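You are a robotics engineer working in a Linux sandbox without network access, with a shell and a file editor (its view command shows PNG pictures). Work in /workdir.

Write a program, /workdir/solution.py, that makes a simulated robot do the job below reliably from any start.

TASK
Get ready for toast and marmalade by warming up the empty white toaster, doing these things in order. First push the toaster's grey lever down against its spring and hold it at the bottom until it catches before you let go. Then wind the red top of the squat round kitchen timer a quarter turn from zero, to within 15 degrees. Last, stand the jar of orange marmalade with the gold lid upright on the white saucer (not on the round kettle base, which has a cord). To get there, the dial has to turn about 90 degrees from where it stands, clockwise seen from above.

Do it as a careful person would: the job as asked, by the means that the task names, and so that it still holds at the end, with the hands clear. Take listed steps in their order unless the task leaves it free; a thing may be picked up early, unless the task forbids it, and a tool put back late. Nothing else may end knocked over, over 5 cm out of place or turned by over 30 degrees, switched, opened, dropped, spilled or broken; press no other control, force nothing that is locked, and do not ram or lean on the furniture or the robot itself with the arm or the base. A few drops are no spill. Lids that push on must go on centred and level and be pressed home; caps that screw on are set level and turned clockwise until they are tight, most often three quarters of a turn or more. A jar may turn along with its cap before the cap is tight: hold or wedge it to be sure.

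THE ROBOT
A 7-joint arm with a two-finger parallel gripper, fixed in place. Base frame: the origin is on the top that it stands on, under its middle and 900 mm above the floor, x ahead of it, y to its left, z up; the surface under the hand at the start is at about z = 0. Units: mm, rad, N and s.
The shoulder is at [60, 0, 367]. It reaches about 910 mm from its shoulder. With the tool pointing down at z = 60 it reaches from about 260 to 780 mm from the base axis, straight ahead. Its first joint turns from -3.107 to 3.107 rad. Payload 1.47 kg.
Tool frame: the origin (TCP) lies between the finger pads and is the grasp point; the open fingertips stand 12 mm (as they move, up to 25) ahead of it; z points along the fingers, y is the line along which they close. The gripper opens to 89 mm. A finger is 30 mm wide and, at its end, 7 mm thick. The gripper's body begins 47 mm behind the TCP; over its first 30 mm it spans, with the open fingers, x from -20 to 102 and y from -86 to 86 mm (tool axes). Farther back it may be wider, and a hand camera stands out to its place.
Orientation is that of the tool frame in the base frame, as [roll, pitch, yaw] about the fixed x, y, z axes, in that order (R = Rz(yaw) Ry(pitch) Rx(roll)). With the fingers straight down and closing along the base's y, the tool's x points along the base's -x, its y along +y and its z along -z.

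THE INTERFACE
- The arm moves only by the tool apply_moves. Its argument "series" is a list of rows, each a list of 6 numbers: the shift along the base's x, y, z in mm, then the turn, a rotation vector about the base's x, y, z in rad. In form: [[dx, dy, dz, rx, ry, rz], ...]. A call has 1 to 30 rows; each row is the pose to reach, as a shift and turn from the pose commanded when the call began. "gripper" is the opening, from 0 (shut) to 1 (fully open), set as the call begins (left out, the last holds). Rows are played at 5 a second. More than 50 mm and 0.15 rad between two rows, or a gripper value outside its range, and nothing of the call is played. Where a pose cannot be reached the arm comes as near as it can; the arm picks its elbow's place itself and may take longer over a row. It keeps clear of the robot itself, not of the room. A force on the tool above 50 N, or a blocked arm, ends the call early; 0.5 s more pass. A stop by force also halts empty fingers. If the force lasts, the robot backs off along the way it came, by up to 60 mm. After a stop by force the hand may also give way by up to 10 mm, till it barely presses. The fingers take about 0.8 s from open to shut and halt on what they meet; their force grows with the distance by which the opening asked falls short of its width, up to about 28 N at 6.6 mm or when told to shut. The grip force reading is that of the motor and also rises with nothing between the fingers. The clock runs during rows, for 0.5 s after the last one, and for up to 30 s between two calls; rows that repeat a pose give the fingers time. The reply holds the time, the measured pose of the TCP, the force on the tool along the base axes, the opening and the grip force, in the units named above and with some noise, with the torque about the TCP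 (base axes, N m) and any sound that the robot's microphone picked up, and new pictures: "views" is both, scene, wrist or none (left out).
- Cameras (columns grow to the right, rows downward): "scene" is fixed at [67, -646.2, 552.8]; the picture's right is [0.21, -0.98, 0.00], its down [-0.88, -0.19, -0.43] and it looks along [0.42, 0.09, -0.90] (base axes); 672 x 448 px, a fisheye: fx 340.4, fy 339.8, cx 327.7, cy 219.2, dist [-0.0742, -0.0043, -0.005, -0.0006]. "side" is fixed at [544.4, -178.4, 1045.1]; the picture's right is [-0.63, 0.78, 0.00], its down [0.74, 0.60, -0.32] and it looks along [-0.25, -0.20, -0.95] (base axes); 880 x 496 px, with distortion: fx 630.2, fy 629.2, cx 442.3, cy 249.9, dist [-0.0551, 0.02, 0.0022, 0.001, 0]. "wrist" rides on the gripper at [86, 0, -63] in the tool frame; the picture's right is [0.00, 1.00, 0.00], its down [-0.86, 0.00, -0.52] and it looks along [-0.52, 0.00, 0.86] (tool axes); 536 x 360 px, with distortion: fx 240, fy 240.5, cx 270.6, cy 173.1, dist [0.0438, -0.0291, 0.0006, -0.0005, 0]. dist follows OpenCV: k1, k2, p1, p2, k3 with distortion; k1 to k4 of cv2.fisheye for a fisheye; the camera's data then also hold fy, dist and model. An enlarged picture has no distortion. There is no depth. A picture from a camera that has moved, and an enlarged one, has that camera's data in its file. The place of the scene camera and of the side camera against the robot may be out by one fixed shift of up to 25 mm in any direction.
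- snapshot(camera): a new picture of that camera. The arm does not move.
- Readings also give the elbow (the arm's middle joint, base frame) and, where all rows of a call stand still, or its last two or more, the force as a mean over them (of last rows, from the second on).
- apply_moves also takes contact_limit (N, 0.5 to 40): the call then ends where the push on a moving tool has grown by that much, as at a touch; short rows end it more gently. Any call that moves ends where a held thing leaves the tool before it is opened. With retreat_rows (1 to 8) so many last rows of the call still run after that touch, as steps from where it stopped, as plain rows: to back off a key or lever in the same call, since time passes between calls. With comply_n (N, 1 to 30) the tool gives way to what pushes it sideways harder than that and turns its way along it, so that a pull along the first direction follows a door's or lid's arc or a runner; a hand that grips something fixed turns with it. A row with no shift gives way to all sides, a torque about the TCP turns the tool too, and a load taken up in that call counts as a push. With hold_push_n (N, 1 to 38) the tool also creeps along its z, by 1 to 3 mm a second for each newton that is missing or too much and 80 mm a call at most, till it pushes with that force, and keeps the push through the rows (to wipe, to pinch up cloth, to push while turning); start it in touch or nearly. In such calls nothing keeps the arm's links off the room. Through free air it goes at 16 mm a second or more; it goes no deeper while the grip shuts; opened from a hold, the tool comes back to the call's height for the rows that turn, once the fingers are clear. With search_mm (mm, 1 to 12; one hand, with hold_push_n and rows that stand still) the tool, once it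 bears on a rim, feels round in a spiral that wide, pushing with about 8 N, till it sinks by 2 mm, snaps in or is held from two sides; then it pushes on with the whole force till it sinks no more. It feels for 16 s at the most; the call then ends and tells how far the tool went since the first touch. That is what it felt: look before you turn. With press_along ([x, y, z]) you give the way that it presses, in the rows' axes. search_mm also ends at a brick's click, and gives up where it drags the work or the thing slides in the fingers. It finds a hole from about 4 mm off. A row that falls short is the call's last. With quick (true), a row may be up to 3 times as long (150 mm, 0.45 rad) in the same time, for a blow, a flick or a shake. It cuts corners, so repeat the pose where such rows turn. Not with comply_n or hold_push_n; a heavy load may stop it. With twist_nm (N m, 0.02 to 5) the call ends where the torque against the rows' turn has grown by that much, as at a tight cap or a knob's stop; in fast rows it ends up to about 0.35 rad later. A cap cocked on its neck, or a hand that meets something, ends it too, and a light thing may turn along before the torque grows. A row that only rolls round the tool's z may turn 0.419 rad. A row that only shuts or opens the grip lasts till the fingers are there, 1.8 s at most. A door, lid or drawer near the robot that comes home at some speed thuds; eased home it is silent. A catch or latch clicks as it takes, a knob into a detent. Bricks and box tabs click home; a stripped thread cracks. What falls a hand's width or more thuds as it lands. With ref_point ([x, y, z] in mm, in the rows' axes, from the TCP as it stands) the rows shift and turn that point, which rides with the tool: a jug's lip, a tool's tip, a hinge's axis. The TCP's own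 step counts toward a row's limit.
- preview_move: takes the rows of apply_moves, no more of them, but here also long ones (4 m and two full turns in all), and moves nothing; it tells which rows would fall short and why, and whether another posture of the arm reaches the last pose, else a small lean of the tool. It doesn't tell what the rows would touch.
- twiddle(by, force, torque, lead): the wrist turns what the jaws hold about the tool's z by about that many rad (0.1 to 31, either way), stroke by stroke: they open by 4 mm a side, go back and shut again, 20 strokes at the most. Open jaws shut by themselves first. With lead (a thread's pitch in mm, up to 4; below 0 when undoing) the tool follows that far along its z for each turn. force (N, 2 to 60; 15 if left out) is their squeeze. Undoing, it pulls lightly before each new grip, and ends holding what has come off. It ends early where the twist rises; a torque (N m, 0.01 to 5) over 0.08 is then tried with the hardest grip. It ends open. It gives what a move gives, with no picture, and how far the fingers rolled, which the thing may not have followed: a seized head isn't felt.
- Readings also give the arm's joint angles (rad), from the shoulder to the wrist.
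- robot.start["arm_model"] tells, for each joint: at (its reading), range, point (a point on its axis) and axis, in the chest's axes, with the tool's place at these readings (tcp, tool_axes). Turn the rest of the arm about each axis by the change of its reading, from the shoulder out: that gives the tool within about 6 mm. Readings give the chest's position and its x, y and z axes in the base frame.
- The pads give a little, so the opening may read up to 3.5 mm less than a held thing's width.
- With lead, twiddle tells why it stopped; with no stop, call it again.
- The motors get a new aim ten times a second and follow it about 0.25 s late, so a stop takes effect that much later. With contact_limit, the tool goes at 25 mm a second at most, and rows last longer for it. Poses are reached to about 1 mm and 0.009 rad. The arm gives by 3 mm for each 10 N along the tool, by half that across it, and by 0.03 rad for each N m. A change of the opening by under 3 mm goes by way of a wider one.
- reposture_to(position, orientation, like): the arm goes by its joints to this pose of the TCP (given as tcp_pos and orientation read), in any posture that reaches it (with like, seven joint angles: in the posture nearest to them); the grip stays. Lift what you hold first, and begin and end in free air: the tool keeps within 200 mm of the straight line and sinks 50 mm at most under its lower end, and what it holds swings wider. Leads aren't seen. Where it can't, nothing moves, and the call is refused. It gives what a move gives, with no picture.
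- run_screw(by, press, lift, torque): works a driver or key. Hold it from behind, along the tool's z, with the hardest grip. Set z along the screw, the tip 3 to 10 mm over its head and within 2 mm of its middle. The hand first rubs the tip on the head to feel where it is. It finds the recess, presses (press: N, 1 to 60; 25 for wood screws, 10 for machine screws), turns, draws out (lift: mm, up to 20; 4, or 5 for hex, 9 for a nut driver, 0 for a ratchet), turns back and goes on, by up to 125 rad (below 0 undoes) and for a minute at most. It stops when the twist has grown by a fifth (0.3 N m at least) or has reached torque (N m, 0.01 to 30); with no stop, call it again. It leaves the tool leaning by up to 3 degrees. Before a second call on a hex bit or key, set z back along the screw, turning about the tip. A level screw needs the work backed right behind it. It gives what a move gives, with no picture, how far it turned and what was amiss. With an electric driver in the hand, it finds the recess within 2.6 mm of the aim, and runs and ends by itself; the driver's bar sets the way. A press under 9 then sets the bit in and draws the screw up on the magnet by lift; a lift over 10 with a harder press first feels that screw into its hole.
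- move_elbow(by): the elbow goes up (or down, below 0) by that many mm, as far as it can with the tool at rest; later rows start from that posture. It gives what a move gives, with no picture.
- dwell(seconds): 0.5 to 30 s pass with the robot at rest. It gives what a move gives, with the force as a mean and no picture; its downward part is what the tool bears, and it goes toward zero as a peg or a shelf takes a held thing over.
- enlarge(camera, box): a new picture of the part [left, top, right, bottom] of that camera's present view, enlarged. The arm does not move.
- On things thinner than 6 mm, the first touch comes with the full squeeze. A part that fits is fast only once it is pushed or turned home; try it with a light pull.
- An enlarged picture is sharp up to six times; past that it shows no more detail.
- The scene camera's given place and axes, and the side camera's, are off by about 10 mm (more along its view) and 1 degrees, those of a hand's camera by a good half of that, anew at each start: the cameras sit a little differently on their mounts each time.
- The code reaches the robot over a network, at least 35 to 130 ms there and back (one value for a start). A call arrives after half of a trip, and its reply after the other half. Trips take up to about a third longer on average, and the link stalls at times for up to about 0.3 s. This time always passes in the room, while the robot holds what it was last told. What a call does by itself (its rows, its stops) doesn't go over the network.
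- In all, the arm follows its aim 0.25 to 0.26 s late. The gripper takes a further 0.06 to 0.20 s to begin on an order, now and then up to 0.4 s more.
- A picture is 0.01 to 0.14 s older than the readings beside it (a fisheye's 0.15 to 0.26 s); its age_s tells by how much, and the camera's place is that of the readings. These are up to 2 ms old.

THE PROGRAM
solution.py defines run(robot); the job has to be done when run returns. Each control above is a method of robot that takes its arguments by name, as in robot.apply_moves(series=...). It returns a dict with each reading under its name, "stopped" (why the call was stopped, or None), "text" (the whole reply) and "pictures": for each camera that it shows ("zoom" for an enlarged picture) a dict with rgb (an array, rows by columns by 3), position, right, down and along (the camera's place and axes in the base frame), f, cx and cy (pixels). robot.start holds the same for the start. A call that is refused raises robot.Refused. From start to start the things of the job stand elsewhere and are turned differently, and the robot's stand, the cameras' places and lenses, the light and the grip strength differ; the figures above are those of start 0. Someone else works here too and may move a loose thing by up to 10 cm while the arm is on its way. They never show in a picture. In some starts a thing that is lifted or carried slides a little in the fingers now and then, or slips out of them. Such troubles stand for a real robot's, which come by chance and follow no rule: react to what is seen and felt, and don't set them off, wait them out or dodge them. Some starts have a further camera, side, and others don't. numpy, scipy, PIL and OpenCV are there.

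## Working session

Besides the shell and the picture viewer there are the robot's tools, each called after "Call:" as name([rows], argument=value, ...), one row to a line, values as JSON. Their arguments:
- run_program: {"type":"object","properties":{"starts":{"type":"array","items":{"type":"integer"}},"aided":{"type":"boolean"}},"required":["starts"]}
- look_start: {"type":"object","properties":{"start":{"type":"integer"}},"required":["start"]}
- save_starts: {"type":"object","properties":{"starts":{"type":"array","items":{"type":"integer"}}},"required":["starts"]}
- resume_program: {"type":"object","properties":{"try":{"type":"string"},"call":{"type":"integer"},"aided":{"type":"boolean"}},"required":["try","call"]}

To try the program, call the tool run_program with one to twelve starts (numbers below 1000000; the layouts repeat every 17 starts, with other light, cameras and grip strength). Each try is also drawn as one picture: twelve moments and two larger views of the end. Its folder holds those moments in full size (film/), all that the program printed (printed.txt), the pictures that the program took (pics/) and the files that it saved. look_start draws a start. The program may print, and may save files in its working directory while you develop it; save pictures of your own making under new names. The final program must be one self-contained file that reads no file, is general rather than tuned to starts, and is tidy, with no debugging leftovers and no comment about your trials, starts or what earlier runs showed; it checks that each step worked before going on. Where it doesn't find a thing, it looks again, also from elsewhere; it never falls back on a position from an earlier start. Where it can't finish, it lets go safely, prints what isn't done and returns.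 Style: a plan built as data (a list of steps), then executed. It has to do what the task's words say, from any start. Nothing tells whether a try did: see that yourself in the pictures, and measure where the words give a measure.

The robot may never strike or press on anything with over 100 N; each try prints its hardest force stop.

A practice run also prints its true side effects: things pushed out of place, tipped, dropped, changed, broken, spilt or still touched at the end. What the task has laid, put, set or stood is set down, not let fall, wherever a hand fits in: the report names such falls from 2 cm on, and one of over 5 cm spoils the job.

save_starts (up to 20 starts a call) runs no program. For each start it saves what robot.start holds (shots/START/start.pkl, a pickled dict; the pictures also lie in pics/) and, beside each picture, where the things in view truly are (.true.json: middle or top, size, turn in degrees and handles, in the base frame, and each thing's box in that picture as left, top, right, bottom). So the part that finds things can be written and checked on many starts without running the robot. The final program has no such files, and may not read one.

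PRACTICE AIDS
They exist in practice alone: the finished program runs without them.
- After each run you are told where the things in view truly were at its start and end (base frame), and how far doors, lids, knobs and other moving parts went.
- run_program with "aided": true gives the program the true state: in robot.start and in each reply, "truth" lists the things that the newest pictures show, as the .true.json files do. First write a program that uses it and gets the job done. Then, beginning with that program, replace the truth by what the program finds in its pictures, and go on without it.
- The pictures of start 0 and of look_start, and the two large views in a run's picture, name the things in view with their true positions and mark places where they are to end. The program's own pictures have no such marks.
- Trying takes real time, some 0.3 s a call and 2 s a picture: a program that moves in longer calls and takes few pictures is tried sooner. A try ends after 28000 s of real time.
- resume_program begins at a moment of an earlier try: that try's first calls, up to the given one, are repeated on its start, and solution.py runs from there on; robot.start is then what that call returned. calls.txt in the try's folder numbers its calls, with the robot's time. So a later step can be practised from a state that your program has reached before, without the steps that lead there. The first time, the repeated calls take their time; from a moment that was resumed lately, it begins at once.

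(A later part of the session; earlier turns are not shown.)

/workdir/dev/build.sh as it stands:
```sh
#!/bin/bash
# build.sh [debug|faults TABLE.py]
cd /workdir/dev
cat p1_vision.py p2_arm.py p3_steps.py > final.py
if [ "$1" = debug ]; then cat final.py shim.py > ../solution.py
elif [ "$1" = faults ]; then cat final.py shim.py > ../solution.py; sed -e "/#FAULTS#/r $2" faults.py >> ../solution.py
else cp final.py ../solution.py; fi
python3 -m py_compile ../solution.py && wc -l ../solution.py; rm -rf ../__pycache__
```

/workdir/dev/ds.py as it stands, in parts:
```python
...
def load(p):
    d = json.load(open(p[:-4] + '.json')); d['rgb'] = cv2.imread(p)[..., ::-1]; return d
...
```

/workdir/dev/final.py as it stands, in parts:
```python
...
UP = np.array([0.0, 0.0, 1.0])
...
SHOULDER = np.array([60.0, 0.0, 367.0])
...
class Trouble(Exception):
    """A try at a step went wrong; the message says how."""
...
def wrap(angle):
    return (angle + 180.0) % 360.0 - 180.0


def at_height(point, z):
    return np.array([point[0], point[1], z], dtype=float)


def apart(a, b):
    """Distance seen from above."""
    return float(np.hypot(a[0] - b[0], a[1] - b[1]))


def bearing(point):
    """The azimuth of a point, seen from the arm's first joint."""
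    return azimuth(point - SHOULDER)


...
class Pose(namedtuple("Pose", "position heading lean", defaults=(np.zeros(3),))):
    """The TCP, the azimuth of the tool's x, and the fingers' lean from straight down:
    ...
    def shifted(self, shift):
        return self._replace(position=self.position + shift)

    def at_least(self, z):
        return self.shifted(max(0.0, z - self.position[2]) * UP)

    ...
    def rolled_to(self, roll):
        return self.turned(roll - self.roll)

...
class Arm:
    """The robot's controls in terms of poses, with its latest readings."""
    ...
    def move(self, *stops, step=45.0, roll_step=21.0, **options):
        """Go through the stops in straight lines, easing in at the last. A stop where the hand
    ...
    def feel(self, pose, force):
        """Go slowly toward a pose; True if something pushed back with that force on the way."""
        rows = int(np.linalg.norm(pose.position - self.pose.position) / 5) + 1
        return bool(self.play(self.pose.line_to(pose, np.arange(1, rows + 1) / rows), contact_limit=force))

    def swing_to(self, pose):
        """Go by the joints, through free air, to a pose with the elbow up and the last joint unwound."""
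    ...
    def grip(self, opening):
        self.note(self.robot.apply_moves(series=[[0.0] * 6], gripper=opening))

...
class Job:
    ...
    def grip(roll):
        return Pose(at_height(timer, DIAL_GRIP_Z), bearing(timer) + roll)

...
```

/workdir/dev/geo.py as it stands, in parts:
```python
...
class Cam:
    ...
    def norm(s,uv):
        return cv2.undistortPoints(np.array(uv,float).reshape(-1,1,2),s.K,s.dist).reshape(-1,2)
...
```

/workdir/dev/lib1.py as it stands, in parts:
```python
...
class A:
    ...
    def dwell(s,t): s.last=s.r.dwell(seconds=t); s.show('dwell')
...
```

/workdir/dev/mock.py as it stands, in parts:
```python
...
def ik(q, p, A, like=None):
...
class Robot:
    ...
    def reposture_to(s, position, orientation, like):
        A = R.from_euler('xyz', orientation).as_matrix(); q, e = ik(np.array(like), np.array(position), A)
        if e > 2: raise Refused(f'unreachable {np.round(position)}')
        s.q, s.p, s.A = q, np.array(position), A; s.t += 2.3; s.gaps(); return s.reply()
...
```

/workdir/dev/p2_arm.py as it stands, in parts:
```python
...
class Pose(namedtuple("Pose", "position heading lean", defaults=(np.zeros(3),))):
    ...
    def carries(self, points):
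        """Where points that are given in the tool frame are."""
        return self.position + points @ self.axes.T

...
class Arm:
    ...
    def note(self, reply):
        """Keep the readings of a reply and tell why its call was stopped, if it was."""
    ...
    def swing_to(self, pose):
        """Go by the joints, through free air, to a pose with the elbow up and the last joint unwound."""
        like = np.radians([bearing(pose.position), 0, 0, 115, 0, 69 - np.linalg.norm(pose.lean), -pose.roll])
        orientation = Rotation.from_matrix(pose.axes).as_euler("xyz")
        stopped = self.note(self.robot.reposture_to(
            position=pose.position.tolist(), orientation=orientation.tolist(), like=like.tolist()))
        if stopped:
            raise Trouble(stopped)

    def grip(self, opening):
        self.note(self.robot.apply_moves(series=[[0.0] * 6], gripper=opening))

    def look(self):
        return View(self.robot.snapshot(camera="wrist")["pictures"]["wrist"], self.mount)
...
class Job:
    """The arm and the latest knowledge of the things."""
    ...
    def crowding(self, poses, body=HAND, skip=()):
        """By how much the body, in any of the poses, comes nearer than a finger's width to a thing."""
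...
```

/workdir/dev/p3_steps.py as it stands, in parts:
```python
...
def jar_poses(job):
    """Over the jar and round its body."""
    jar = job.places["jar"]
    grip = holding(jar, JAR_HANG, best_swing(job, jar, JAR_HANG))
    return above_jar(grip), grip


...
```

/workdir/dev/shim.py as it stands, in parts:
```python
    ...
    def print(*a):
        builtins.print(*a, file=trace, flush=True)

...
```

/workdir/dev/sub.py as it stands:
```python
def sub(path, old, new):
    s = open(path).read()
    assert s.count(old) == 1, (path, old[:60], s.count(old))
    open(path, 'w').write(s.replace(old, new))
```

```bash
cd /workdir/runs && for s in 0 1 2 3 4 5 6 7 8 9 10 11 12 13 14 15 16; do f=$(ls -d 0{08,10,11,12,13,15}_start$s 2>/dev/null | tail -1); echo -n "$s $f "; grep -h mount $f/trace.txt $f/printed.txt 2>/dev/null | tail -1 | sed 's/.*{/{/; s/\.0//g'; done; python3 - <<'EOF'
import json,glob
d=json.load(open(glob.glob('/workdir/shots/0/pics/*side.true.json')[0])); print(d)
EOF
```

```text
0 012_start0 {'timer': [279, -235, 0], 'jar': [281, -451, 0], 'saucer': [555, -578, 0], 'kettle base': [466, -354, 0], 'toaster': [705, -372, 15], 'bottle': [354, -19, 0]}
1 015_start1 {'saucer': [577, -672, 0], 'timer': [269, -319, 0], 'jar': [315, -498, 0], 'kettle base': [545, -429, 0], 'bottle': [416, -104, 0], 'toaster': [789, -449, 15]}
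2 015_start2 {'timer': [288, -286, 0], 'jar': [393, -587, 0], 'kettle base': [514, -397, 0], 'saucer': [545, -635, 0], 'bottle': [385, -72, 0], 'toaster': [757, -412, 14]}
3 015_start3 {'timer': [131, -320, 0], 'jar': [380, -537, 0], 'saucer': [542, -637, 0], 'kettle base': [504, -396, 0], 'bottle': [371, -70, 0], 'toaster': [754, -415, 15]}
4 008_start4 {'timer': [264, -258, 0], 'jar': [397, -567, 0], 'kettle base': [515, -397, 0], 'bottle': [409, -60, 0], 'toaster': [748, -402, 15], 'saucer': [540, -623, 0]}
5 013_start5 {'toaster': [749, -419, 15], 'timer': [319, -503, 0], 'jar': [401, -576, 0], 'kettle base': [499, -398, 0], 'bottle': [382, -61, 0], 'saucer': [535, -638, 0]}
6 012_start6 {'toaster': [709, -381, 15], 'kettle base': [468, -361, 0], 'bottle': [351, -16, 0], 'timer': [225, -252, 0], 'jar': [363, -523, 0], 'saucer': [536, -615, 0]}
7 013_start7 {'timer': [289, -303, 0], 'jar': [316, -491, 0], 'saucer': [538, -630, 0], 'kettle base': [504, -392, 0], 'bottle': [383, -66, 0], 'toaster': [744, -413, 15]}
8 015_start8 {'jar': [405, -563, 0], 'saucer': [541, -640, 0], 'toaster': [753, -416, 15], 'timer': [252, -375, 0], 'kettle base': [506, -397, 0], 'bottle': [380, -61, 0]}
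9 008_start9 {'kettle base': [508, -398, 0], 'bottle': [387, -70, 0], 'toaster': [753, -419, 15], 'timer': [269, -332, 0], 'jar': [406, -578, 0], 'saucer': [537, -641, 0]}
10 013_start10 {'timer': [316, -514, 0], 'saucer': [537, -631, 0], 'kettle base': [510, -393, 0], 'toaster': [748, -412, 15], 'bottle': [397, -65, 0], 'jar': [231, -378, 0]}
11 008_start11 {'bottle': [381, -69, 0], 'toaster': [757, -415, 15], 'kettle base': [514, -392, 0], 'timer': [212, -340, 0], 'jar': [347, -534, 0], 'saucer': [544, -638, 0]}
12 015_start12 {'timer': [273, -432, 0], 'kettle base': [540, -431, 0], 'toaster': [784, -456, 15], 'jar': [385, -585, 0], 'saucer': [569, -676, 0], 'bottle': [412, -96, 0]}
13 013_start13 {'timer': [244, -392, 0], 'jar': [330, -503, 0], 'saucer': [533, -634, 0], 'kettle base': [499, -391, 0], 'toaster': [747, -415, 15], 'bottle': [381, -74, 0]}
14 015_start14 {'timer': [239, -379, 0], 'jar': [342, -528, 0], 'kettle base': [502, -400, 0], 'saucer': [533, -639, 0], 'toaster': [748, -420, 15], 'bottle': [379, -61, 0]}
15 010_start15 {'kettle base': [504, -396, 0], 'toaster': [755, -418, 15], 'timer': [193, -326, 0], 'jar': [386, -566, 0], 'saucer': [541, -639, 0], 'bottle': [381, -79, 0]}
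16 015_start16 {'toaster': [785, -449, 14], 'saucer': [572, -669, 0], 'bottle': [419, -99, 0], 'timer': [290, -360, 0], 'jar': [407, -583, 0], 'kettle base': [544, -428, 0]}
{'time_s': 0.0, 'things': [{'name': 'toaster lever', 'centre': [666.0, -393.0, 120.0], 'handles': [[571.0, -418.0, 148.0]], 'moves': 'slides', 'axis': [0.0, 0.0, -1.0], 'now': -0.0, 'shut_open': [0.0, 58.0], 'box': [206, 361, 314, 507]}, {'name': 'dial', 'centre': [279.0, -235.0, 48.0], 'moves': 'turns', 'axis': [0.0, 0.0, -1.0], 'pivot': [279.0, -235.0, 39.0], 'now': 0.0, 'shut_open': [0.0, 355.0], 'box': [498, 291, 538, 331]}, {'name': 'orange marmalade jar', 'centre': [283.0, -456.0, 52.0], 'size': [72.0, 72.0, 103.0], 'yaw': -156.0, 'tilt': 1, 'foot_top_z': [0.0, 104.0], 'box': [389, 214, 433, 259]}, {'name': 'saucer', 'centre': [561.0, -588.0, 10.0], 'size': [150.0, 150.0, 20.0], 'yaw': 45.0, 'tilt': 0, 'foot_top_z': [0.0, 21.0], 'box': [200, 271, 289, 359]}, {'name': 'lid', 'centre': [283.0, -455.0, 100.0], 'size': [61.0, 61.0, 14.0], 'yaw': -156.0, 'tilt': 1, 'foot_top_z': [92.0, 107.0], 'box': [391, 203, 429, 240]}, {'name': 'drink bottle cap', 'centre': [349.0, -26.0, 195.0], 'size': [67.0, 67.0, 26.0], 'yaw': -93.0, 'tilt': 0, 'foot_top_z': [182.0, 208.0], 'box': [599, 398, 656, 452]}, {'name': 'kitchen timer', 'centre': [279.0, -235.0, 17.0], 'size': [62.0, 62.0, 34.0], 'yaw': 43.0, 'tilt': 0, 'foot_top_z': [0.0, 35.0], 'box': [496, 310, 531, 335]}]}
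```

```bash
cd /workdir/dev && cat > rearrange.py <<'EOF'


# ---- development: physically rearrange the things before the program starts (aided only)
_run3 = run
CASES = {}
#CASES#


def run(robot):
    import os
    case = CASES[int(os.getcwd().split('start')[-1]) % 17]
    arm = Arm(robot)
    home = arm.pose
    names = {'timer': 'kitchen timer', 'jar': 'orange marmalade jar'}
    for name, was, to, index in case:
        was, to = at_height(was, 0), at_height(to, 0)
        arm.swing_to(Pose(at_height(was, 260), bearing(was)))
        t = {t['name']: t for t in robot.snapshot(camera='wrist')['truth']}[names[name]]
        was = at_height(t['centre'], 0)
        z, lift = (50.0, 135.0) if name == 'timer' else (90.0, 85.0)
        put = 0.0 if apart(to, SHOULDER) > 320 else 80.0
        pick = 0.0
        if index is not None:
            pick = wrap(t['yaw'] - 90 - bearing(was) - index + put)
            if abs(pick) > 155:
                put, pick = put - np.sign(pick) * 25, pick - np.sign(pick) * 25
        a, b = Pose(at_height(was, z), bearing(was) + pick), Pose(at_height(to, z), bearing(to) + put)
        arm.swing_to(a.at_least(220))
        arm.move(a, step=25)
        arm.grip(0.0)
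        up = a.shifted(lift * UP)
        arm.move(up, up.rolled_to(put), step=20, roll_step=10)
        arm.move(b.shifted(lift * UP), b.shifted(8 * UP), step=20)
        arm.feel(b.shifted(-8 * UP), 3.0)
        arm.grip(1.0)
        arm.move(arm.pose.at_least(230))
    arm.swing_to(home)
    start = dict(robot.dwell(seconds=0.5))
    start['pictures'], start['truth'] = {}, []
    for camera in robot.start['pictures']:
        o = robot.snapshot(camera=camera)
        start['pictures'].update(o['pictures'])
        start['truth'] += o['truth']

    class Later:
        Refused = robot.Refused

        def __getattr__(self, name):
            return getattr(robot, name)
    Later.start = start
    _run3(Later())
EOF
cat > cases1.py <<'EOF'
CASES = {
    0: [('timer', (279, -235), (385, -575), 180)],
    15: [('jar', (383, -563), (280, -220), None), ('timer', (192, -327), (390, -580), -100)],
    13: [('jar', (331, -505), (190, -275), None)],
    8: [('jar', (403, -558), (340, -280), None), ('timer', (253, -374), (400, -545), 100)],
    2: [('jar', (396, -600), (200, -380), None), ('timer', (288, -287), (190, -230), 60)],
    14: [('jar', (346, -526), (310, -250), None), ('timer', (238, -378), (400, -590), 0)],
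    16: [('jar', (408, -591), (180, -300), None), ('timer', (291, -361), (370, -540), -170)],
    12: [('jar', (388, -581), (340, -325), None), ('timer', (275, -433), (230, -420), -60)],
}
EOF
python3 - <<'EOF'
from sub import sub
sub('build.sh', 'else cp', 'elif [ "$1" = cases ]; then cat final.py shim.py > ../solution.py; sed -e "/#CASES#/r $2" rearrange.py >> ../solution.py\nelse cp')
EOF
./build.sh cases cases1.py
```

```text
1238 ../solution.py
```

Call:
run_program(starts=[0,15,13,8,2,14,16,12], aided=true)

```text
start 0: the program ran to its end; ended at 115 s after 86 calls; force stops 0; side effects: timer was pushed out of place; picture: runs/016_start0/film.png
truly, at the start (base frame, mm): toaster lever middle [666.0, -393.0, 120.0], slid to -0.0 (shut 0.0, open 58.0); dial middle [279.0, -235.0, 48.0], turned to 0.0 degrees (shut 0.0, open 355.0); orange marmalade jar middle [283.0, -456.0, 52.0], turned -156.0 degrees; saucer middle [561.0, -588.0, 10.0], turned 45.0 degrees; lid middle [283.0, -455.0, 100.0], turned -156.0 degrees; drink bottle cap middle [349.0, -26.0, 195.0], turned -93.0 degrees; kitchen timer middle [279.0, -235.0, 17.0], turned 43.0 degrees
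truly, at the end (base frame, mm): toaster lever middle [666.0, -393.0, 62.0], slid to 57.7 (shut 0.0, open 58.0); dial middle [389.0, -571.0, 48.0], turned to 83.7 degrees (shut 0.0, open 355.0); orange marmalade jar middle [559.0, -587.0, 57.0], turned -146.0 degrees; saucer middle [561.0, -588.0, 10.0], turned 45.0 degrees; lid middle [559.0, -586.0, 105.0], turned -146.0 degrees; browning dial middle [572.0, -387.0, 52.0], turned to 0.0 degrees (shut 0.0, open 270.0); kitchen timer middle [388.0, -572.0, 18.0], turned -159.0 degrees; toaster middle [707.0, -382.0, 89.0], turned -75.0 degrees; kettle base middle [469.0, -359.0, 12.0], turned -83.0 degrees; toaster cord middle [815.0, -291.0, 161.0]; kettle cord middle [653.0, -167.0, 96.0]
truly, parts that move: toaster lever slides from 0 (shut) to 58 (open) mm: -0 at the start, -0 to 57.9 on the way, 57.7 at the end; dial turns from 0 (shut) to 355 (open) degrees: 0 at the start, 0 to 86 on the way, 83.7 at the end; browning dial turns from 0 (shut) to 270 (open) degrees: 0 at the start, 0 to 0 on the way, 0 at the end; toaster cancel button slides from 0 (shut) to 4 (open) mm: -0 at the start, -0 to -0 on the way, -0 at the end

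start 15: the program crashed; ended at 15 s after 7 calls; force stops 0; side effects: jam jar tipped; jam jar was dropped, not set down; picture: runs/016_start15/film.png
truly, at the start (base frame, mm): toaster lever middle [701.0, -428.0, 120.0], slid to -0.0 (shut 0.0, open 58.0); dial middle [192.0, -327.0, 48.0], turned to 0.0 degrees (shut 0.0, open 355.0); orange marmalade jar middle [383.0, -563.0, 52.0], turned -129.0 degrees; saucer middle [537.0, -636.0, 10.0], turned -45.0 degrees; kitchen timer middle [192.0, -327.0, 17.0], turned -29.0 degrees; lid middle [383.0, -563.0, 100.0], turned -129.0 degrees
truly, at the end (base frame, mm): toaster lever middle [701.0, -428.0, 120.0], slid to -0.0 (shut 0.0, open 58.0); dial middle [192.0, -327.0, 48.0], turned to 0.0 degrees (shut 0.0, open 355.0); orange marmalade jar middle [274.0, -243.0, 36.0], turned 29.0 degrees; saucer middle [537.0, -636.0, 10.0], turned -45.0 degrees; lid middle [250.0, -201.0, 36.0], turned 29.0 degrees; kitchen timer middle [192.0, -327.0, 17.0], turned -29.0 degrees; drink bottle cap middle [384.0, -62.0, 195.0], turned -93.0 degrees; drink bottle middle [384.0, -62.0, 102.0], turned -93.0 degrees; oregano jar lid middle [523.0, -84.0, 78.0], turned -53.0 degrees; kettle base middle [504.0, -394.0, 12.0], turned -83.0 degrees; cumin jar lid middle [488.0, -37.0, 78.0], turned -53.0 degrees; thyme jar lid middle [542.0, -69.0, 130.0], turned -53.0 degrees; cloves jar lid middle [507.0, -23.0, 130.0], turned -53.0 degrees; paprika jar lid middle [453.0, 9.0, 78.0], turned -53.0 degrees; chilli jar lid middle [472.0, 23.0, 130.0], turned -53.0 degrees; garlic jar lid middle [353.0, 89.0, 114.0], turned -47.0 degrees
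truly, parts that move: toaster lever slides from 0 (shut) to 58 (open) mm: -0 at the start, -0 to -0 on the way, -0 at the end; dial turns from 0 (shut) to 355 (open) degrees: 0 at the start, 0 to 0 on the way, 0 at the end; toaster cancel button slides from 0 (shut) to 4 (open) mm: -0 at the start, -0 to -0 on the way, -0 at the end; browning dial turns from 0 (shut) to 270 (open) degrees: 0 at the start, 0 to 0 on the way, 0 at the end
Traceback (most recent call last):
  File "solution.py", line 1220, in run
    arm.move(b.shifted(lift * UP), b.shifted(8 * UP), step=20)
    ~~~~~~~~^^^^^^^^^^^^^^^^^^^^^^^^^^^^^^^^^^^^^^^^^^^^^^^^^^
  File "solution.py", line 564, in move
    raise Trouble(stopped)
<run_path>.Trouble: stopped in row 18: the held thing left the tool; the commanded pose is now the measured one

start 13: the program ran to its end; ended at 94 s after 77 calls; force stops 0; side effects: none; picture: runs/016_start13/film.png
truly, at the start (base frame, mm): toaster lever middle [701.0, -428.0, 120.0], slid to -0.0 (shut 0.0, open 58.0); dial middle [243.0, -390.0, 48.0], turned to 0.0 degrees (shut 0.0, open 355.0); orange marmalade jar middle [331.0, -505.0, 52.0], turned 68.0 degrees; saucer middle [537.0, -636.0, 10.0], turned -45.0 degrees; drink bottle cap middle [384.0, -62.0, 195.0], turned -93.0 degrees; lid middle [331.0, -505.0, 100.0], turned 68.0 degrees; drink bottle middle [384.0, -62.0, 102.0], turned -93.0 degrees; kitchen timer middle [243.0, -390.0, 17.0], turned -1.0 degrees; thyme jar lid middle [542.0, -69.0, 130.0], turned -53.0 degrees; cloves jar lid middle [507.0, -23.0, 130.0], turned -53.0 degrees
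truly, at the end (base frame, mm): toaster lever middle [702.0, -428.0, 62.0], slid to 57.7 (shut 0.0, open 58.0); dial middle [244.0, -393.0, 48.0], turned to 88.4 degrees (shut 0.0, open 355.0); orange marmalade jar middle [189.0, -276.0, 52.0], turned 150.0 degrees; saucer middle [537.0, -636.0, 10.0], turned -45.0 degrees; lid middle [189.0, -276.0, 100.0], turned 150.0 degrees; kitchen timer middle [244.0, -393.0, 17.0], turned -5.0 degrees; kettle base middle [504.0, -394.0, 12.0], turned -83.0 degrees; drink bottle cap middle [384.0, -62.0, 195.0], turned -93.0 degrees; drink bottle middle [384.0, -62.0, 102.0], turned -93.0 degrees; browning dial middle [607.0, -422.0, 52.0], turned to 0.0 degrees (shut 0.0, open 270.0); toaster cancel button middle [626.0, -482.0, 52.0], slid to -0.0 (shut 0.0, open 4.0); oregano jar lid middle [523.0, -84.0, 78.0], turned -53.0 degrees; thyme jar lid middle [542.0, -69.0, 130.0], turned -53.0 degrees; cumin jar lid middle [488.0, -37.0, 78.0], turned -53.0 degrees
truly, parts that move: toaster lever slides from 0 (shut) to 58 (open) mm: -0 at the start, -0 to 57.9 on the way, 57.7 at the end; dial turns from 0 (shut) to 355 (open) degrees: 0 at the start, 0 to 89 on the way, 88.4 at the end; browning dial turns from 0 (shut) to 270 (open) degrees: 0 at the start, 0 to 0 on the way, 0 at the end; toaster cancel button slides from 0 (shut) to 4 (open) mm: -0 at the start, -0 to -0 on the way, -0 at the end
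Trying to stand the jar on the saucer: it found no way there; nothing moved
Trying to stand the jar on the saucer: it found no way there; nothing moved
Trying to stand the jar on the saucer: it found no way there; nothing moved
Trying to stand the jar on the saucer: it found no way there; nothing moved
Trying to stand the jar on the saucer: it found no way there; nothing moved
Trying to stand the jar on the saucer: it found no way there; nothing moved
Not done: stand the jar on the saucer.

start 8: the program crashed; ended at 10 s after 6 calls; force stops 0; side effects: none; picture: runs/016_start8/film.png
truly, at the start (base frame, mm): toaster lever middle [702.0, -428.0, 120.0], slid to -0.0 (shut 0.0, open 58.0); dial middle [253.0, -374.0, 48.0], turned to 0.0 degrees (shut 0.0, open 355.0); orange marmalade jar middle [403.0, -558.0, 52.0], turned -45.0 degrees; saucer middle [538.0, -636.0, 10.0], turned -45.0 degrees; lid middle [403.0, -558.0, 100.0], turned -45.0 degrees; kitchen timer middle [253.0, -374.0, 17.0], turned -59.0 degrees
truly, at the end (base frame, mm): toaster lever middle [702.0, -428.0, 120.0], slid to -0.0 (shut 0.0, open 58.0); dial middle [253.0, -374.0, 48.0], turned to 0.0 degrees (shut 0.0, open 355.0); orange marmalade jar middle [397.0, -560.0, 52.0], turned -44.0 degrees; saucer middle [538.0, -636.0, 10.0], turned -45.0 degrees; lid middle [397.0, -560.0, 100.0], turned -44.0 degrees; kettle base middle [504.0, -394.0, 12.0], turned -83.0 degrees; toaster cancel button middle [626.0, -481.0, 52.0], slid to -0.0 (shut 0.0, open 4.0); browning dial middle [607.0, -422.0, 52.0], turned to 0.0 degrees (shut 0.0, open 270.0); kitchen timer middle [253.0, -374.0, 17.0], turned -59.0 degrees; toaster middle [742.0, -417.0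, 89.0], turned -75.0 degrees
truly, parts that move: toaster lever slides from 0 (shut) to 58 (open) mm: -0 at the start, -0 to -0 on the way, -0 at the end; dial turns from 0 (shut) to 355 (open) degrees: 0 at the start, 0 to 0 on the way, 0 at the end; toaster cancel button slides from 0 (shut) to 4 (open) mm: -0 at the start, -0 to -0 on the way, -0 at the end; browning dial turns from 0 (shut) to 270 (open) degrees: 0 at the start, 0 to 0 on the way, 0 at the end
Traceback (most recent call last):
  File "solution.py", line 1219, in run
    arm.move(up, up.rolled_to(put), step=20, roll_step=10)
    ~~~~~~~~^^^^^^^^^^^^^^^^^^^^^^^^^^^^^^^^^^^^^^^^^^^^^^
  File "solution.py", line 564, in move
    raise Trouble(stopped)
<run_path>.Trouble: stopped in row 7: the held thing left the tool; the commanded pose is now the measured one

start 2: the program ran to its end; ended at 137 s after 96 calls; force stops 0; side effects: timer was pushed out of place; picture: runs/016_start2/film.png
truly, at the start (base frame, mm): toaster lever middle [701.0, -428.0, 120.0], slid to -0.0 (shut 0.0, open 58.0); dial middle [288.0, -287.0, 48.0], turned to 0.0 degrees (shut 0.0, open 355.0); orange marmalade jar middle [396.0, -600.0, 52.0], turned 132.0 degrees; saucer middle [537.0, -636.0, 10.0], turned -45.0 degrees; drink bottle cap middle [384.0, -62.0, 195.0], turned -93.0 degrees; kitchen timer middle [288.0, -287.0, 17.0], turned -79.0 degrees; lid middle [396.0, -599.0, 100.0], turned 132.0 degrees; drink bottle middle [384.0, -62.0, 102.0], turned -93.0 degrees
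truly, at the end (base frame, mm): toaster lever middle [702.0, -428.0, 62.0], slid to 57.7 (shut 0.0, open 58.0); dial middle [188.0, -230.0, 48.0], turned to 90.6 degrees (shut 0.0, open 355.0); orange marmalade jar middle [535.0, -636.0, 57.0], turned 172.0 degrees; saucer middle [537.0, -636.0, 10.0], turned -45.0 degrees; lid middle [535.0, -636.0, 105.0], turned 172.0 degrees; toaster cancel button middle [626.0, -482.0, 52.0], slid to -0.0 (shut 0.0, open 4.0); browning dial middle [607.0, -422.0, 52.0], turned to 0.0 degrees (shut 0.0, open 270.0); kettle base middle [504.0, -394.0, 12.0], turned -83.0 degrees; toaster middle [742.0, -417.0, 89.0], turned -75.0 degrees; toaster cord middle [850.0, -326.0, 161.0]; kettle cord middle [688.0, -202.0, 96.0]
truly, parts that move: toaster lever slides from 0 (shut) to 58 (open) mm: -0 at the start, -0 to 57.8 on the way, 57.7 at the end; dial turns from 0 (shut) to 355 (open) degrees: 0 at the start, 0 to 92.8 on the way, 90.6 at the end; toaster cancel button slides from 0 (shut) to 4 (open) mm: -0 at the start, -0 to -0 on the way, -0 at the end; browning dial turns from 0 (shut) to 270 (open) degrees: 0 at the start, 0 to 0 on the way, 0 at the end

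start 14: the program ran to its end; ended at 128 s after 95 calls; force stops 0; side effects: timer was pushed out of place; picture: runs/016_start14/film.png
truly, at the start (base frame, mm): toaster lever middle [702.0, -428.0, 120.0], slid to -0.0 (shut 0.0, open 58.0); dial middle [238.0, -378.0, 48.0], turned to 0.0 degrees (shut 0.0, open 355.0); orange marmalade jar middle [346.0, -526.0, 52.0], turned 54.0 degrees; saucer middle [538.0, -636.0, 10.0], turned -45.0 degrees; lid middle [346.0, -525.0, 100.0], turned 54.0 degrees; kitchen timer middle [238.0, -378.0, 17.0], turned -180.0 degrees
truly, at the end (base frame, mm): toaster lever middle [702.0, -428.0, 62.0], slid to 57.7 (shut 0.0, open 58.0); dial middle [402.0, -592.0, 48.0], turned to 90.1 degrees (shut 0.0, open 355.0); orange marmalade jar middle [536.0, -637.0, 57.0], turned 25.0 degrees; saucer middle [538.0, -636.0, 10.0], turned -45.0 degrees; lid middle [536.0, -637.0, 105.0], turned 25.0 degrees; kitchen timer middle [402.0, -593.0, 18.0], turned 29.0 degrees; toaster cancel button middle [626.0, -481.0, 52.0], slid to -0.0 (shut 0.0, open 4.0); browning dial middle [607.0, -422.0, 52.0], turned to 0.0 degrees (shut 0.0, open 270.0); kettle base middle [504.0, -394.0, 12.0], turned -83.0 degrees; toaster middle [742.0, -417.0, 89.0], turned -75.0 degrees; toaster cord middle [851.0, -326.0, 161.0]
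truly, parts that move: toaster lever slides from 0 (shut) to 58 (open) mm: -0 at the start, -0 to 58 on the way, 57.7 at the end; dial turns from 0 (shut) to 355 (open) degrees: 0 at the start, 0 to 92.2 on the way, 90.1 at the end; browning dial turns from 0 (shut) to 270 (open) degrees: 0 at the start, 0 to 0 on the way, 0 at the end; toaster cancel button slides from 0 (shut) to 4 (open) mm: -0 at the start, -0 to -0 on the way, -0 at the end

start 16: the program ran to its end; ended at 117 s after 86 calls; force stops 0; side effects: timer was pushed out of place; picture: runs/016_start16/film.png
truly, at the start (base frame, mm): toaster lever middle [737.0, -463.0, 120.0], slid to -0.0 (shut 0.0, open 58.0); dial middle [291.0, -361.0, 48.0], turned to 0.0 degrees (shut 0.0, open 355.0); orange marmalade jar middle [408.0, -591.0, 52.0], turned 124.0 degrees; saucer middle [573.0, -672.0, 10.0], turned -45.0 degrees; drink bottle cap middle [419.0, -97.0, 195.0], turned -93.0 degrees; drink bottle middle [419.0, -97.0, 102.0], turned -93.0 degrees; kitchen timer middle [291.0, -361.0, 17.0], turned 56.0 degrees; thyme jar lid middle [577.0, -105.0, 130.0], turned -53.0 degrees; lid middle [408.0, -590.0, 100.0], turned 124.0 degrees; cloves jar lid middle [542.0, -58.0, 130.0], turned -53.0 degrees
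truly, at the end (base frame, mm): toaster lever middle [737.0, -464.0, 62.0], slid to 57.7 (shut 0.0, open 58.0); dial middle [369.0, -542.0, 48.0], turned to 91.9 degrees (shut 0.0, open 355.0); orange marmalade jar middle [180.0, -303.0, 52.0], turned 118.0 degrees; saucer middle [573.0, -672.0, 10.0], turned -45.0 degrees; kitchen timer middle [369.0, -542.0, 18.0], turned -141.0 degrees; kettle base middle [540.0, -429.0, 12.0], turned -83.0 degrees; lid middle [180.0, -303.0, 100.0], turned 118.0 degrees; browning dial middle [642.0, -458.0, 52.0], turned to 0.0 degrees (shut 0.0, open 270.0); toaster cancel button middle [661.0, -517.0, 52.0], slid to -0.0 (shut 0.0, open 4.0); drink bottle cap middle [419.0, -97.0, 195.0], turned -93.0 degrees; drink bottle middle [419.0, -97.0, 102.0], turned -93.0 degrees; toaster middle [778.0, -453.0, 89.0], turned -75.0 degrees; oregano jar lid middle [558.0, -119.0, 78.0], turned -53.0 degrees; thyme jar lid middle [577.0, -105.0, 130.0], turned -53.0 degrees
truly, parts that move: toaster lever slides from 0 (shut) to 58 (open) mm: -0 at the start, -0 to 57.9 on the way, 57.7 at the end; dial turns from 0 (shut) to 355 (open) degrees: 0 at the start, 0 to 92.5 on the way, 91.9 at the end; toaster cancel button slides from 0 (shut) to 4 (open) mm: -0 at the start, -0 to -0 on the way, -0 at the end; browning dial turns from 0 (shut) to 270 (open) degrees: 0 at the start, 0 to 0 on the way, 0 at the end
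Trying to stand the jar on the saucer: it found no way there; nothing moved
Trying to stand the jar on the saucer: it found no way there; nothing moved
Trying to stand the jar on the saucer: it found no way there; nothing moved
Trying to stand the jar on the saucer: it found no way there; nothing moved
Trying to stand the jar on the saucer: it found no way there; nothing moved
Trying to stand the jar on the saucer: it found no way there; nothing moved
Not done: stand the jar on the saucer.

start 12: the program ran to its end; ended at 129 s after 95 calls; force stops 0; side effects: none; picture: runs/016_start12/film.png
truly, at the start (base frame, mm): toaster lever middle [737.0, -463.0, 120.0], slid to -0.0 (shut 0.0, open 58.0); dial middle [275.0, -433.0, 48.0], turned to 0.0 degrees (shut 0.0, open 355.0); orange marmalade jar middle [388.0, -581.0, 52.0], turned 35.0 degrees; saucer middle [573.0, -672.0, 10.0], turned -45.0 degrees; lid middle [389.0, -580.0, 100.0], turned 35.0 degrees; kitchen timer middle [275.0, -433.0, 17.0], turned -62.0 degrees; drink bottle cap middle [419.0, -97.0, 195.0], turned -93.0 degrees
truly, at the end (base frame, mm): toaster lever middle [737.0, -463.0, 62.0], slid to 57.7 (shut 0.0, open 58.0); dial middle [234.0, -419.0, 48.0], turned to 89.5 degrees (shut 0.0, open 355.0); orange marmalade jar middle [573.0, -674.0, 57.0], turned 74.0 degrees; saucer middle [573.0, -672.0, 10.0], turned -45.0 degrees; lid middle [573.0, -674.0, 105.0], turned 74.0 degrees; toaster cancel button middle [661.0, -517.0, 52.0], slid to -0.0 (shut 0.0, open 4.0); browning dial middle [643.0, -458.0, 52.0], turned to 0.0 degrees (shut 0.0, open 270.0); kettle base middle [540.0, -429.0, 12.0], turned -83.0 degrees; toaster middle [778.0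, -452.0, 89.0], turned -75.0 degrees; kitchen timer middle [234.0, -419.0, 18.0], turned -42.0 degrees; toaster cord middle [886.0, -361.0, 161.0]
truly, parts that move: toaster lever slides from 0 (shut) to 58 (open) mm: -0 at the start, -0 to 58 on the way, 57.7 at the end; dial turns from 0 (shut) to 355 (open) degrees: 0 at the start, 0 to 91.7 on the way, 89.5 at the end; toaster cancel button slides from 0 (shut) to 4 (open) mm: -0 at the start, -0 to -0 on the way, -0 at the end; browning dial turns from 0 (shut) to 270 (open) degrees: 0 at the start, 0 to 0 on the way, 0 at the end
```

```bash
cd /workdir/runs && for s in 14 13 16; do echo "== $s"; awk '/Done: wind/{p=1} p' 016_start$s/trace.txt | grep -v "true:" | cut -c1-170 | head -32; done; grep -h -i "refus\|no way" 016_start13/calls.txt | head -3; tail -3 016_start13/calls.txt | cut -c1-400
```

```text
== 14
Done: wind the timer a quarter turn.
 54 113.2 cpu 0.0 repos  [277, -251, 195]  F [0.2, 0.1, -0.7] w 88.8 [-1.1, 0.3, -0.5, 2.9, -1.4, -1.0, 0.0]  
      see timer MISSED 
      see saucer MISSED 
      see jar [309.9, -250.2, 0.0] [-0.1, 1.8]
 56 114.3 cpu 0.0 apply2 gripper=1.0 [278, -244, 147] err 0.8 F [0.8, 0.3, -0.1] w 88.8 [-1.2, 0.5, -0.4, 2.9, -1.2, -1.1, -0.2]  
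      see timer MISSED 
      see saucer MISSED 
      see jar [310.3, -250.1, 0.0] [0.3, 1.9]
 58 115.8 cpu 0.0 apply4  [304, -248, 72] err 0.8 F [0.4, 0.4, -0.4] w 88.8 [-1.1, 0.9, -0.2, 2.7, -1.0, -1.3, -0.3]  
 59 117.5 cpu 0.0 apply1 gripper=0.0 [304, -249, 72] err 0.2 F [-0.1, -0.1, 0.3] w 70.3 [-1.1, 0.9, -0.2, 2.7, -1.0, -1.3, -0.3]  
      find_jar_near [310.9, -249.2, -2.5]
      see saucer MISSED 
 61 120.9 cpu 0.1 apply13  [466, -523, 108] err 1.5 F [0.4, -0.3, -2.0] w 70.3 [-1.0, 0.9, -0.1, 2.0, -0.4, -0.6, 0.2]  
      find_jar_near [470.8, -526.3, 35.2]
      see saucer [537.1, -634.1, 0.0] [-0.9, 1.9]
 63 122.3 cpu 0.0 apply3  [513, -600, 108] err 1.4 F [-0.1, -0.3, -2.5] w 70.3 [-0.9, 1.0, -0.1, 1.6, -0.2, -0.4, 0.3]  
      find_jar_near [517.5, -603.9, 34.7]
      see saucer MISSED 
 65 123.4 cpu 0.0 apply2  [533, -632, 107] err 1.5 F [0.5, 0.8, -2.2] w 70.3 [-0.9, 1.1, -0.1, 1.4, -0.2, -0.2, 0.3]  
      find_jar_near [537.6, -635.4, 33.7]
      see saucer MISSED 
 67 125.8 cpu 0.0 apply10 contact=3.0 [532, -632, 77] err 16.0 F [-0.4, -0.4, -0.6] w 70.3 [-0.9, 1.2, -0.1, 1.3, -0.2, -0.3, 0.3] stopped in row 9: the force on the tool
      find_jar_near [537.0, -635.7, 3.6]
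      see saucer MISSED 
 69 127.9 cpu 0.0 apply5 gripper=1.0 [513, -606, 197] err 2.2 F [0.4, -0.4, 0.5] w 88.7 [-0.9, 0.8, -0.1, 1.7, -0.2, -0.2, 0.3]  
      see saucer [538.2, -635.0, 0.0] [0.2, 1.0]
      find_jar_near [537.2, -636.0, 1.6]
Done: stand the jar on the saucer.
== 13
Done: wind the timer a quarter turn.
Trying to stand the jar on the saucer: it found no way there; nothing moved
 56  93.4 cpu 0.0 apply2  [244, -393, 194] err 1.4 F [1.1, -1.5, 0.5] w 88.7 [-0.6, 0.1, -0.6, 2.4, 0.1, 0.7, 0.9]  
Trying to stand the jar on the saucer: it found no way there; nothing moved
Trying to stand the jar on the saucer: it found no way there; nothing moved
Trying to stand the jar on the saucer: it found no way there; nothing moved
Trying to stand the jar on the saucer: it found no way there; nothing moved
Trying to stand the jar on the saucer: it found no way there; nothing moved
Not done: stand the jar on the saucer.
== 16
Done: wind the timer a quarter turn.
Trying to stand the jar on the saucer: it found no way there; nothing moved
 54 116.4 cpu 0.0 apply2  [365, -495, 195] err 2.3 F [-0.1, -0.1, -0.5] w 88.5 [-0.6, 0.6, -0.5, 1.7, 0.3, 0.9, 1.6]  
Trying to stand the jar on the saucer: it found no way there; nothing moved
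Trying to stand the jar on the saucer: it found no way there; nothing moved
Trying to stand the jar on the saucer: it found no way there; nothing moved
Trying to stand the jar on the saucer: it found no way there; nothing moved
Trying to stand the jar on the saucer: it found no way there; nothing moved
Not done: stand the jar on the saucer.
69 92.2 s snapshot
70 92.3 s enlarge
71 93.4 s apply_moves
```

View /workdir/runs/016_start14/film.png

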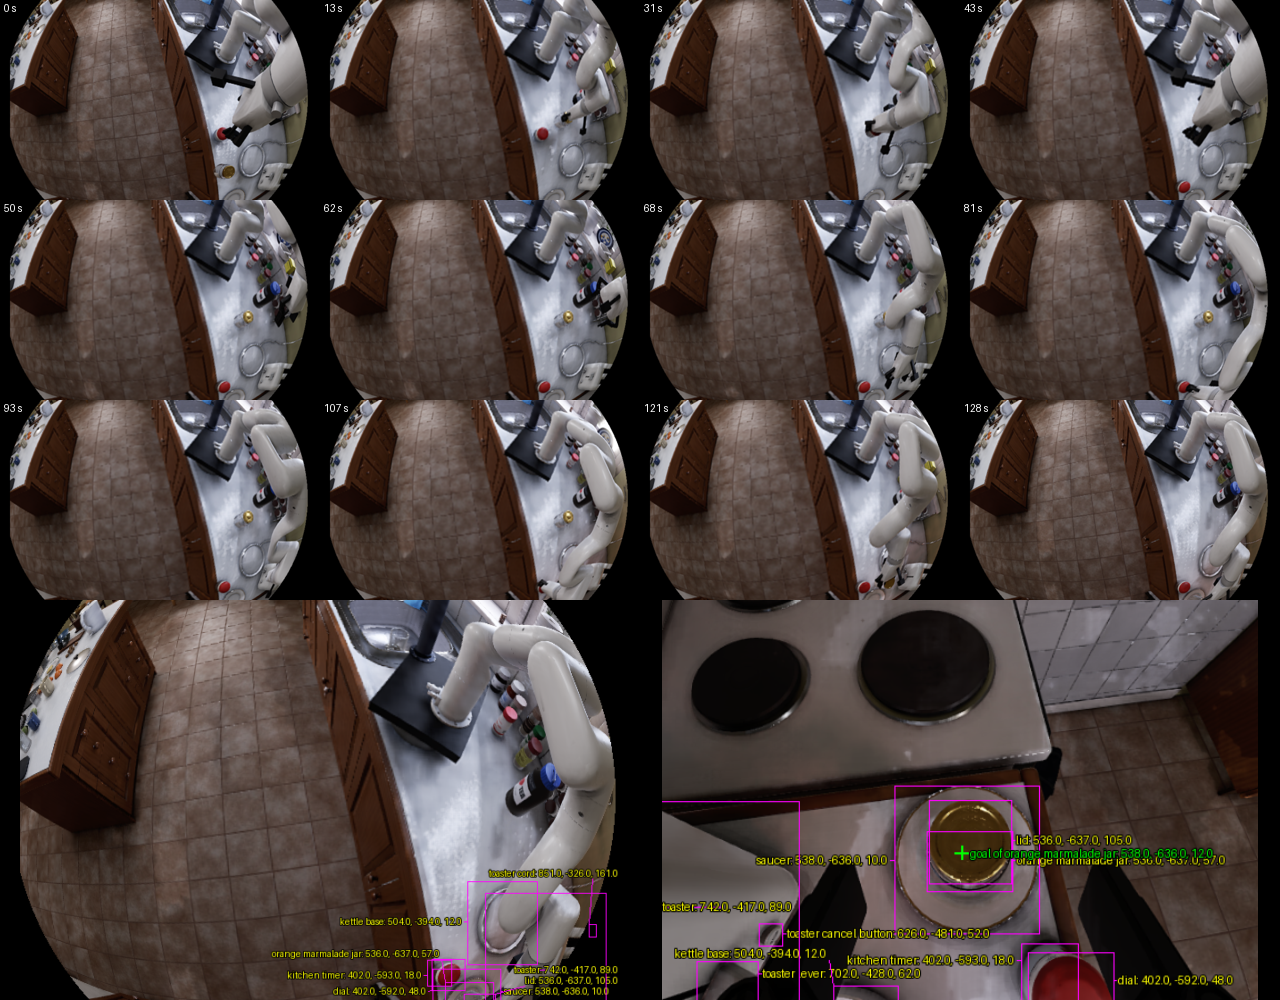

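```bash
cd /workdir/dev && cat > t30.py <<'EOF'
from mock import *
for places in ({'timer': [244, -392, 0], 'jar': [189, -276, 0], 'saucer': [533, -634, 0], 'kettle base': [499, -391, 0], 'toaster': [747, -415, 15], 'bottle': [381, -74, 0]},
   {'toaster': [785, -449, 14], 'saucer': [572, -669, 0], 'bottle': [419, -99, 0], 'timer': [369, -542, 0], 'jar': [180, -303, 0], 'kettle base': [544, -428, 0]},
   {'timer': [402, -592, 0], 'jar': [310, -250, 0], 'kettle base': [502, -400, 0], 'saucer': [533, -639, 0], 'toaster': [748, -420, 15], 'bottle': [379, -61, 0]}):
    T = {k: np.array(v, float) for k, v in places.items()}
    job = f.Job(Robot(T)); job.places = dict(T)
    close, grip = f.jar_poses(job)
    for p in (close.at_least(195), close, grip):
        w = p.carries(f.WRIST)
        print(np.round(p.position), round(p.roll), 'wrist', np.round(w), round(f.apart(w, f.SHOULDER)), round(np.linalg.norm(w - f.SHOULDER)), round(job.crowding([p], skip=['jar'])))
        for like in ([f.bearing(p.position), 0, 0, 115, 0, 19, -p.roll], [f.bearing(w), 20, 0, 160, 60, -60, 0], [f.bearing(w), 20, 0, 160, -60, -60, 0]):
            q, e = ik(np.radians(like), p.position, p.axes); print('    ', np.round(q, 1), round(e))
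EOF
python3 t30.py
```

```text
[ 200. -246.  195.] -50 wrist [281. -22. 296.] 222 233 0
     [-1.3 -0.6  0.8  3.1 -1.   0.5  2.3] 0
     [-0.1  0.3  0.   2.8  1.8 -0.9 -0.1] 0
     [-0.4  0.3  0.3  2.8  1.8 -1.  -0. ] 0
[ 200. -246.  147.] -50 wrist [281. -22. 248.] 222 252 0
     [-1.6 -0.3  1.1  3.  -1.4  0.6  2.7] 0
     [-0.2  0.5  0.1  2.8  1.7 -0.9  0.2] 0
     [-0.6  0.5  0.4  2.8  1.6 -1.1  0.2] 0
[ 191. -269.   72.] -46 wrist [273. -46. 173.] 217 292 0
     [-1.5  0.4  0.8  2.8 -1.9  1.2  3. ] 0
     [-0.3  0.8  0.1  2.7  1.3 -1.   0.6] 0
     [-0.7  0.9  0.3  2.7  1.3 -1.2  0.4] 0
[ 190. -273.  195.] -44 wrist [265. -47. 296.] 210 222 0
     [-1.6 -0.6  0.9  3.  -1.2  0.4  2.3] 0
     [-0.3  0.3  0.   2.9  1.7 -0.9 -0. ] 0
     [-0.4  0.3  0.2  2.9  1.7 -0.9 -0. ] 0
[ 190. -273.  147.] -44 wrist [265. -47. 248.] 210 242 0
     [-1.8 -0.2  1.1  2.9 -1.6  0.6  2.8] 0
     [-0.3  0.5  0.   2.9  1.5 -0.9  0.3] 0
     [-0.6  0.5  0.3  2.9  1.4 -1.1  0.2] 0
[ 182. -296.   72.] -41 wrist [257. -70. 173.] 210 286 0
     [-1.6  0.4  0.7  2.8 -2.1  1.1  3. ] 0
     [-0.4  0.8  0.   2.8  1.2 -1.   0.5] 0
     [-0.8  0.9  0.3  2.7  1.1 -1.2  0.4] 0
[ 278. -247.  195.] 44 wrist [  41. -226.  296.] 227 238 0
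     [-0.4 -0.4 -0.8  2.9  1.4  0.5 -2.4] 0
     [-1.6  0.3 -0.1  2.8 -1.6 -0.9  0.1] 0
     [-1.6  0.3 -0.   2.8 -1.6 -0.9  0.1] 0
[ 278. -247.  147.] 44 wrist [  41. -226.  248.] 227 257 0
     [-0.3 -0.1 -0.9  2.9  1.7  0.7 -2.7] 0
     [-1.4  0.5 -0.2  2.8 -1.4 -1.  -0.2] 0
     [-1.6  0.5 -0.   2.8 -1.4 -0.9 -0.2] 0
[ 303. -249.   72.] 41 wrist [  66. -229.  173.] 229 300 0
     [-0.5  0.4 -0.6  2.7  2.1  1.  -2.9] 0
     [-1.2  0.9 -0.2  2.7 -1.1 -1.2 -0.3] 0
     [-1.5  0.8 -0.   2.7 -1.1 -1.  -0.4] 0
```

```bash
cd /workdir/dev && python3 - <<'EOF'
from sub import sub
sub('p2_arm.py', '''        """Go by the joints, through free air, to a pose with the elbow up and the last joint unwound."""
''', '''        """Go by the joints, through free air, to a pose with the elbow up and the last joint unwound;
        or in a straight line, if the robot finds no such way."""
''')
sub('p2_arm.py', '''        stopped = self.note(self.robot.reposture_to(
            position=pose.position.tolist(), orientation=orientation.tolist(), like=like.tolist()))
        if stopped:
            raise Trouble(stopped)
''', '''        try:
            stopped = self.note(self.robot.reposture_to(
                position=pose.position.tolist(), orientation=orientation.tolist(), like=like.tolist()))
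        except self.robot.Refused:
            self.move(pose)
        else:
            if stopped:
                raise Trouble(stopped)
''')
sub('rearrange.py', "(90.0, 85.0)", "(72.0, 80.0)")
EOF
./build.sh cases cases1.py
```

```text
1243 ../solution.py
```

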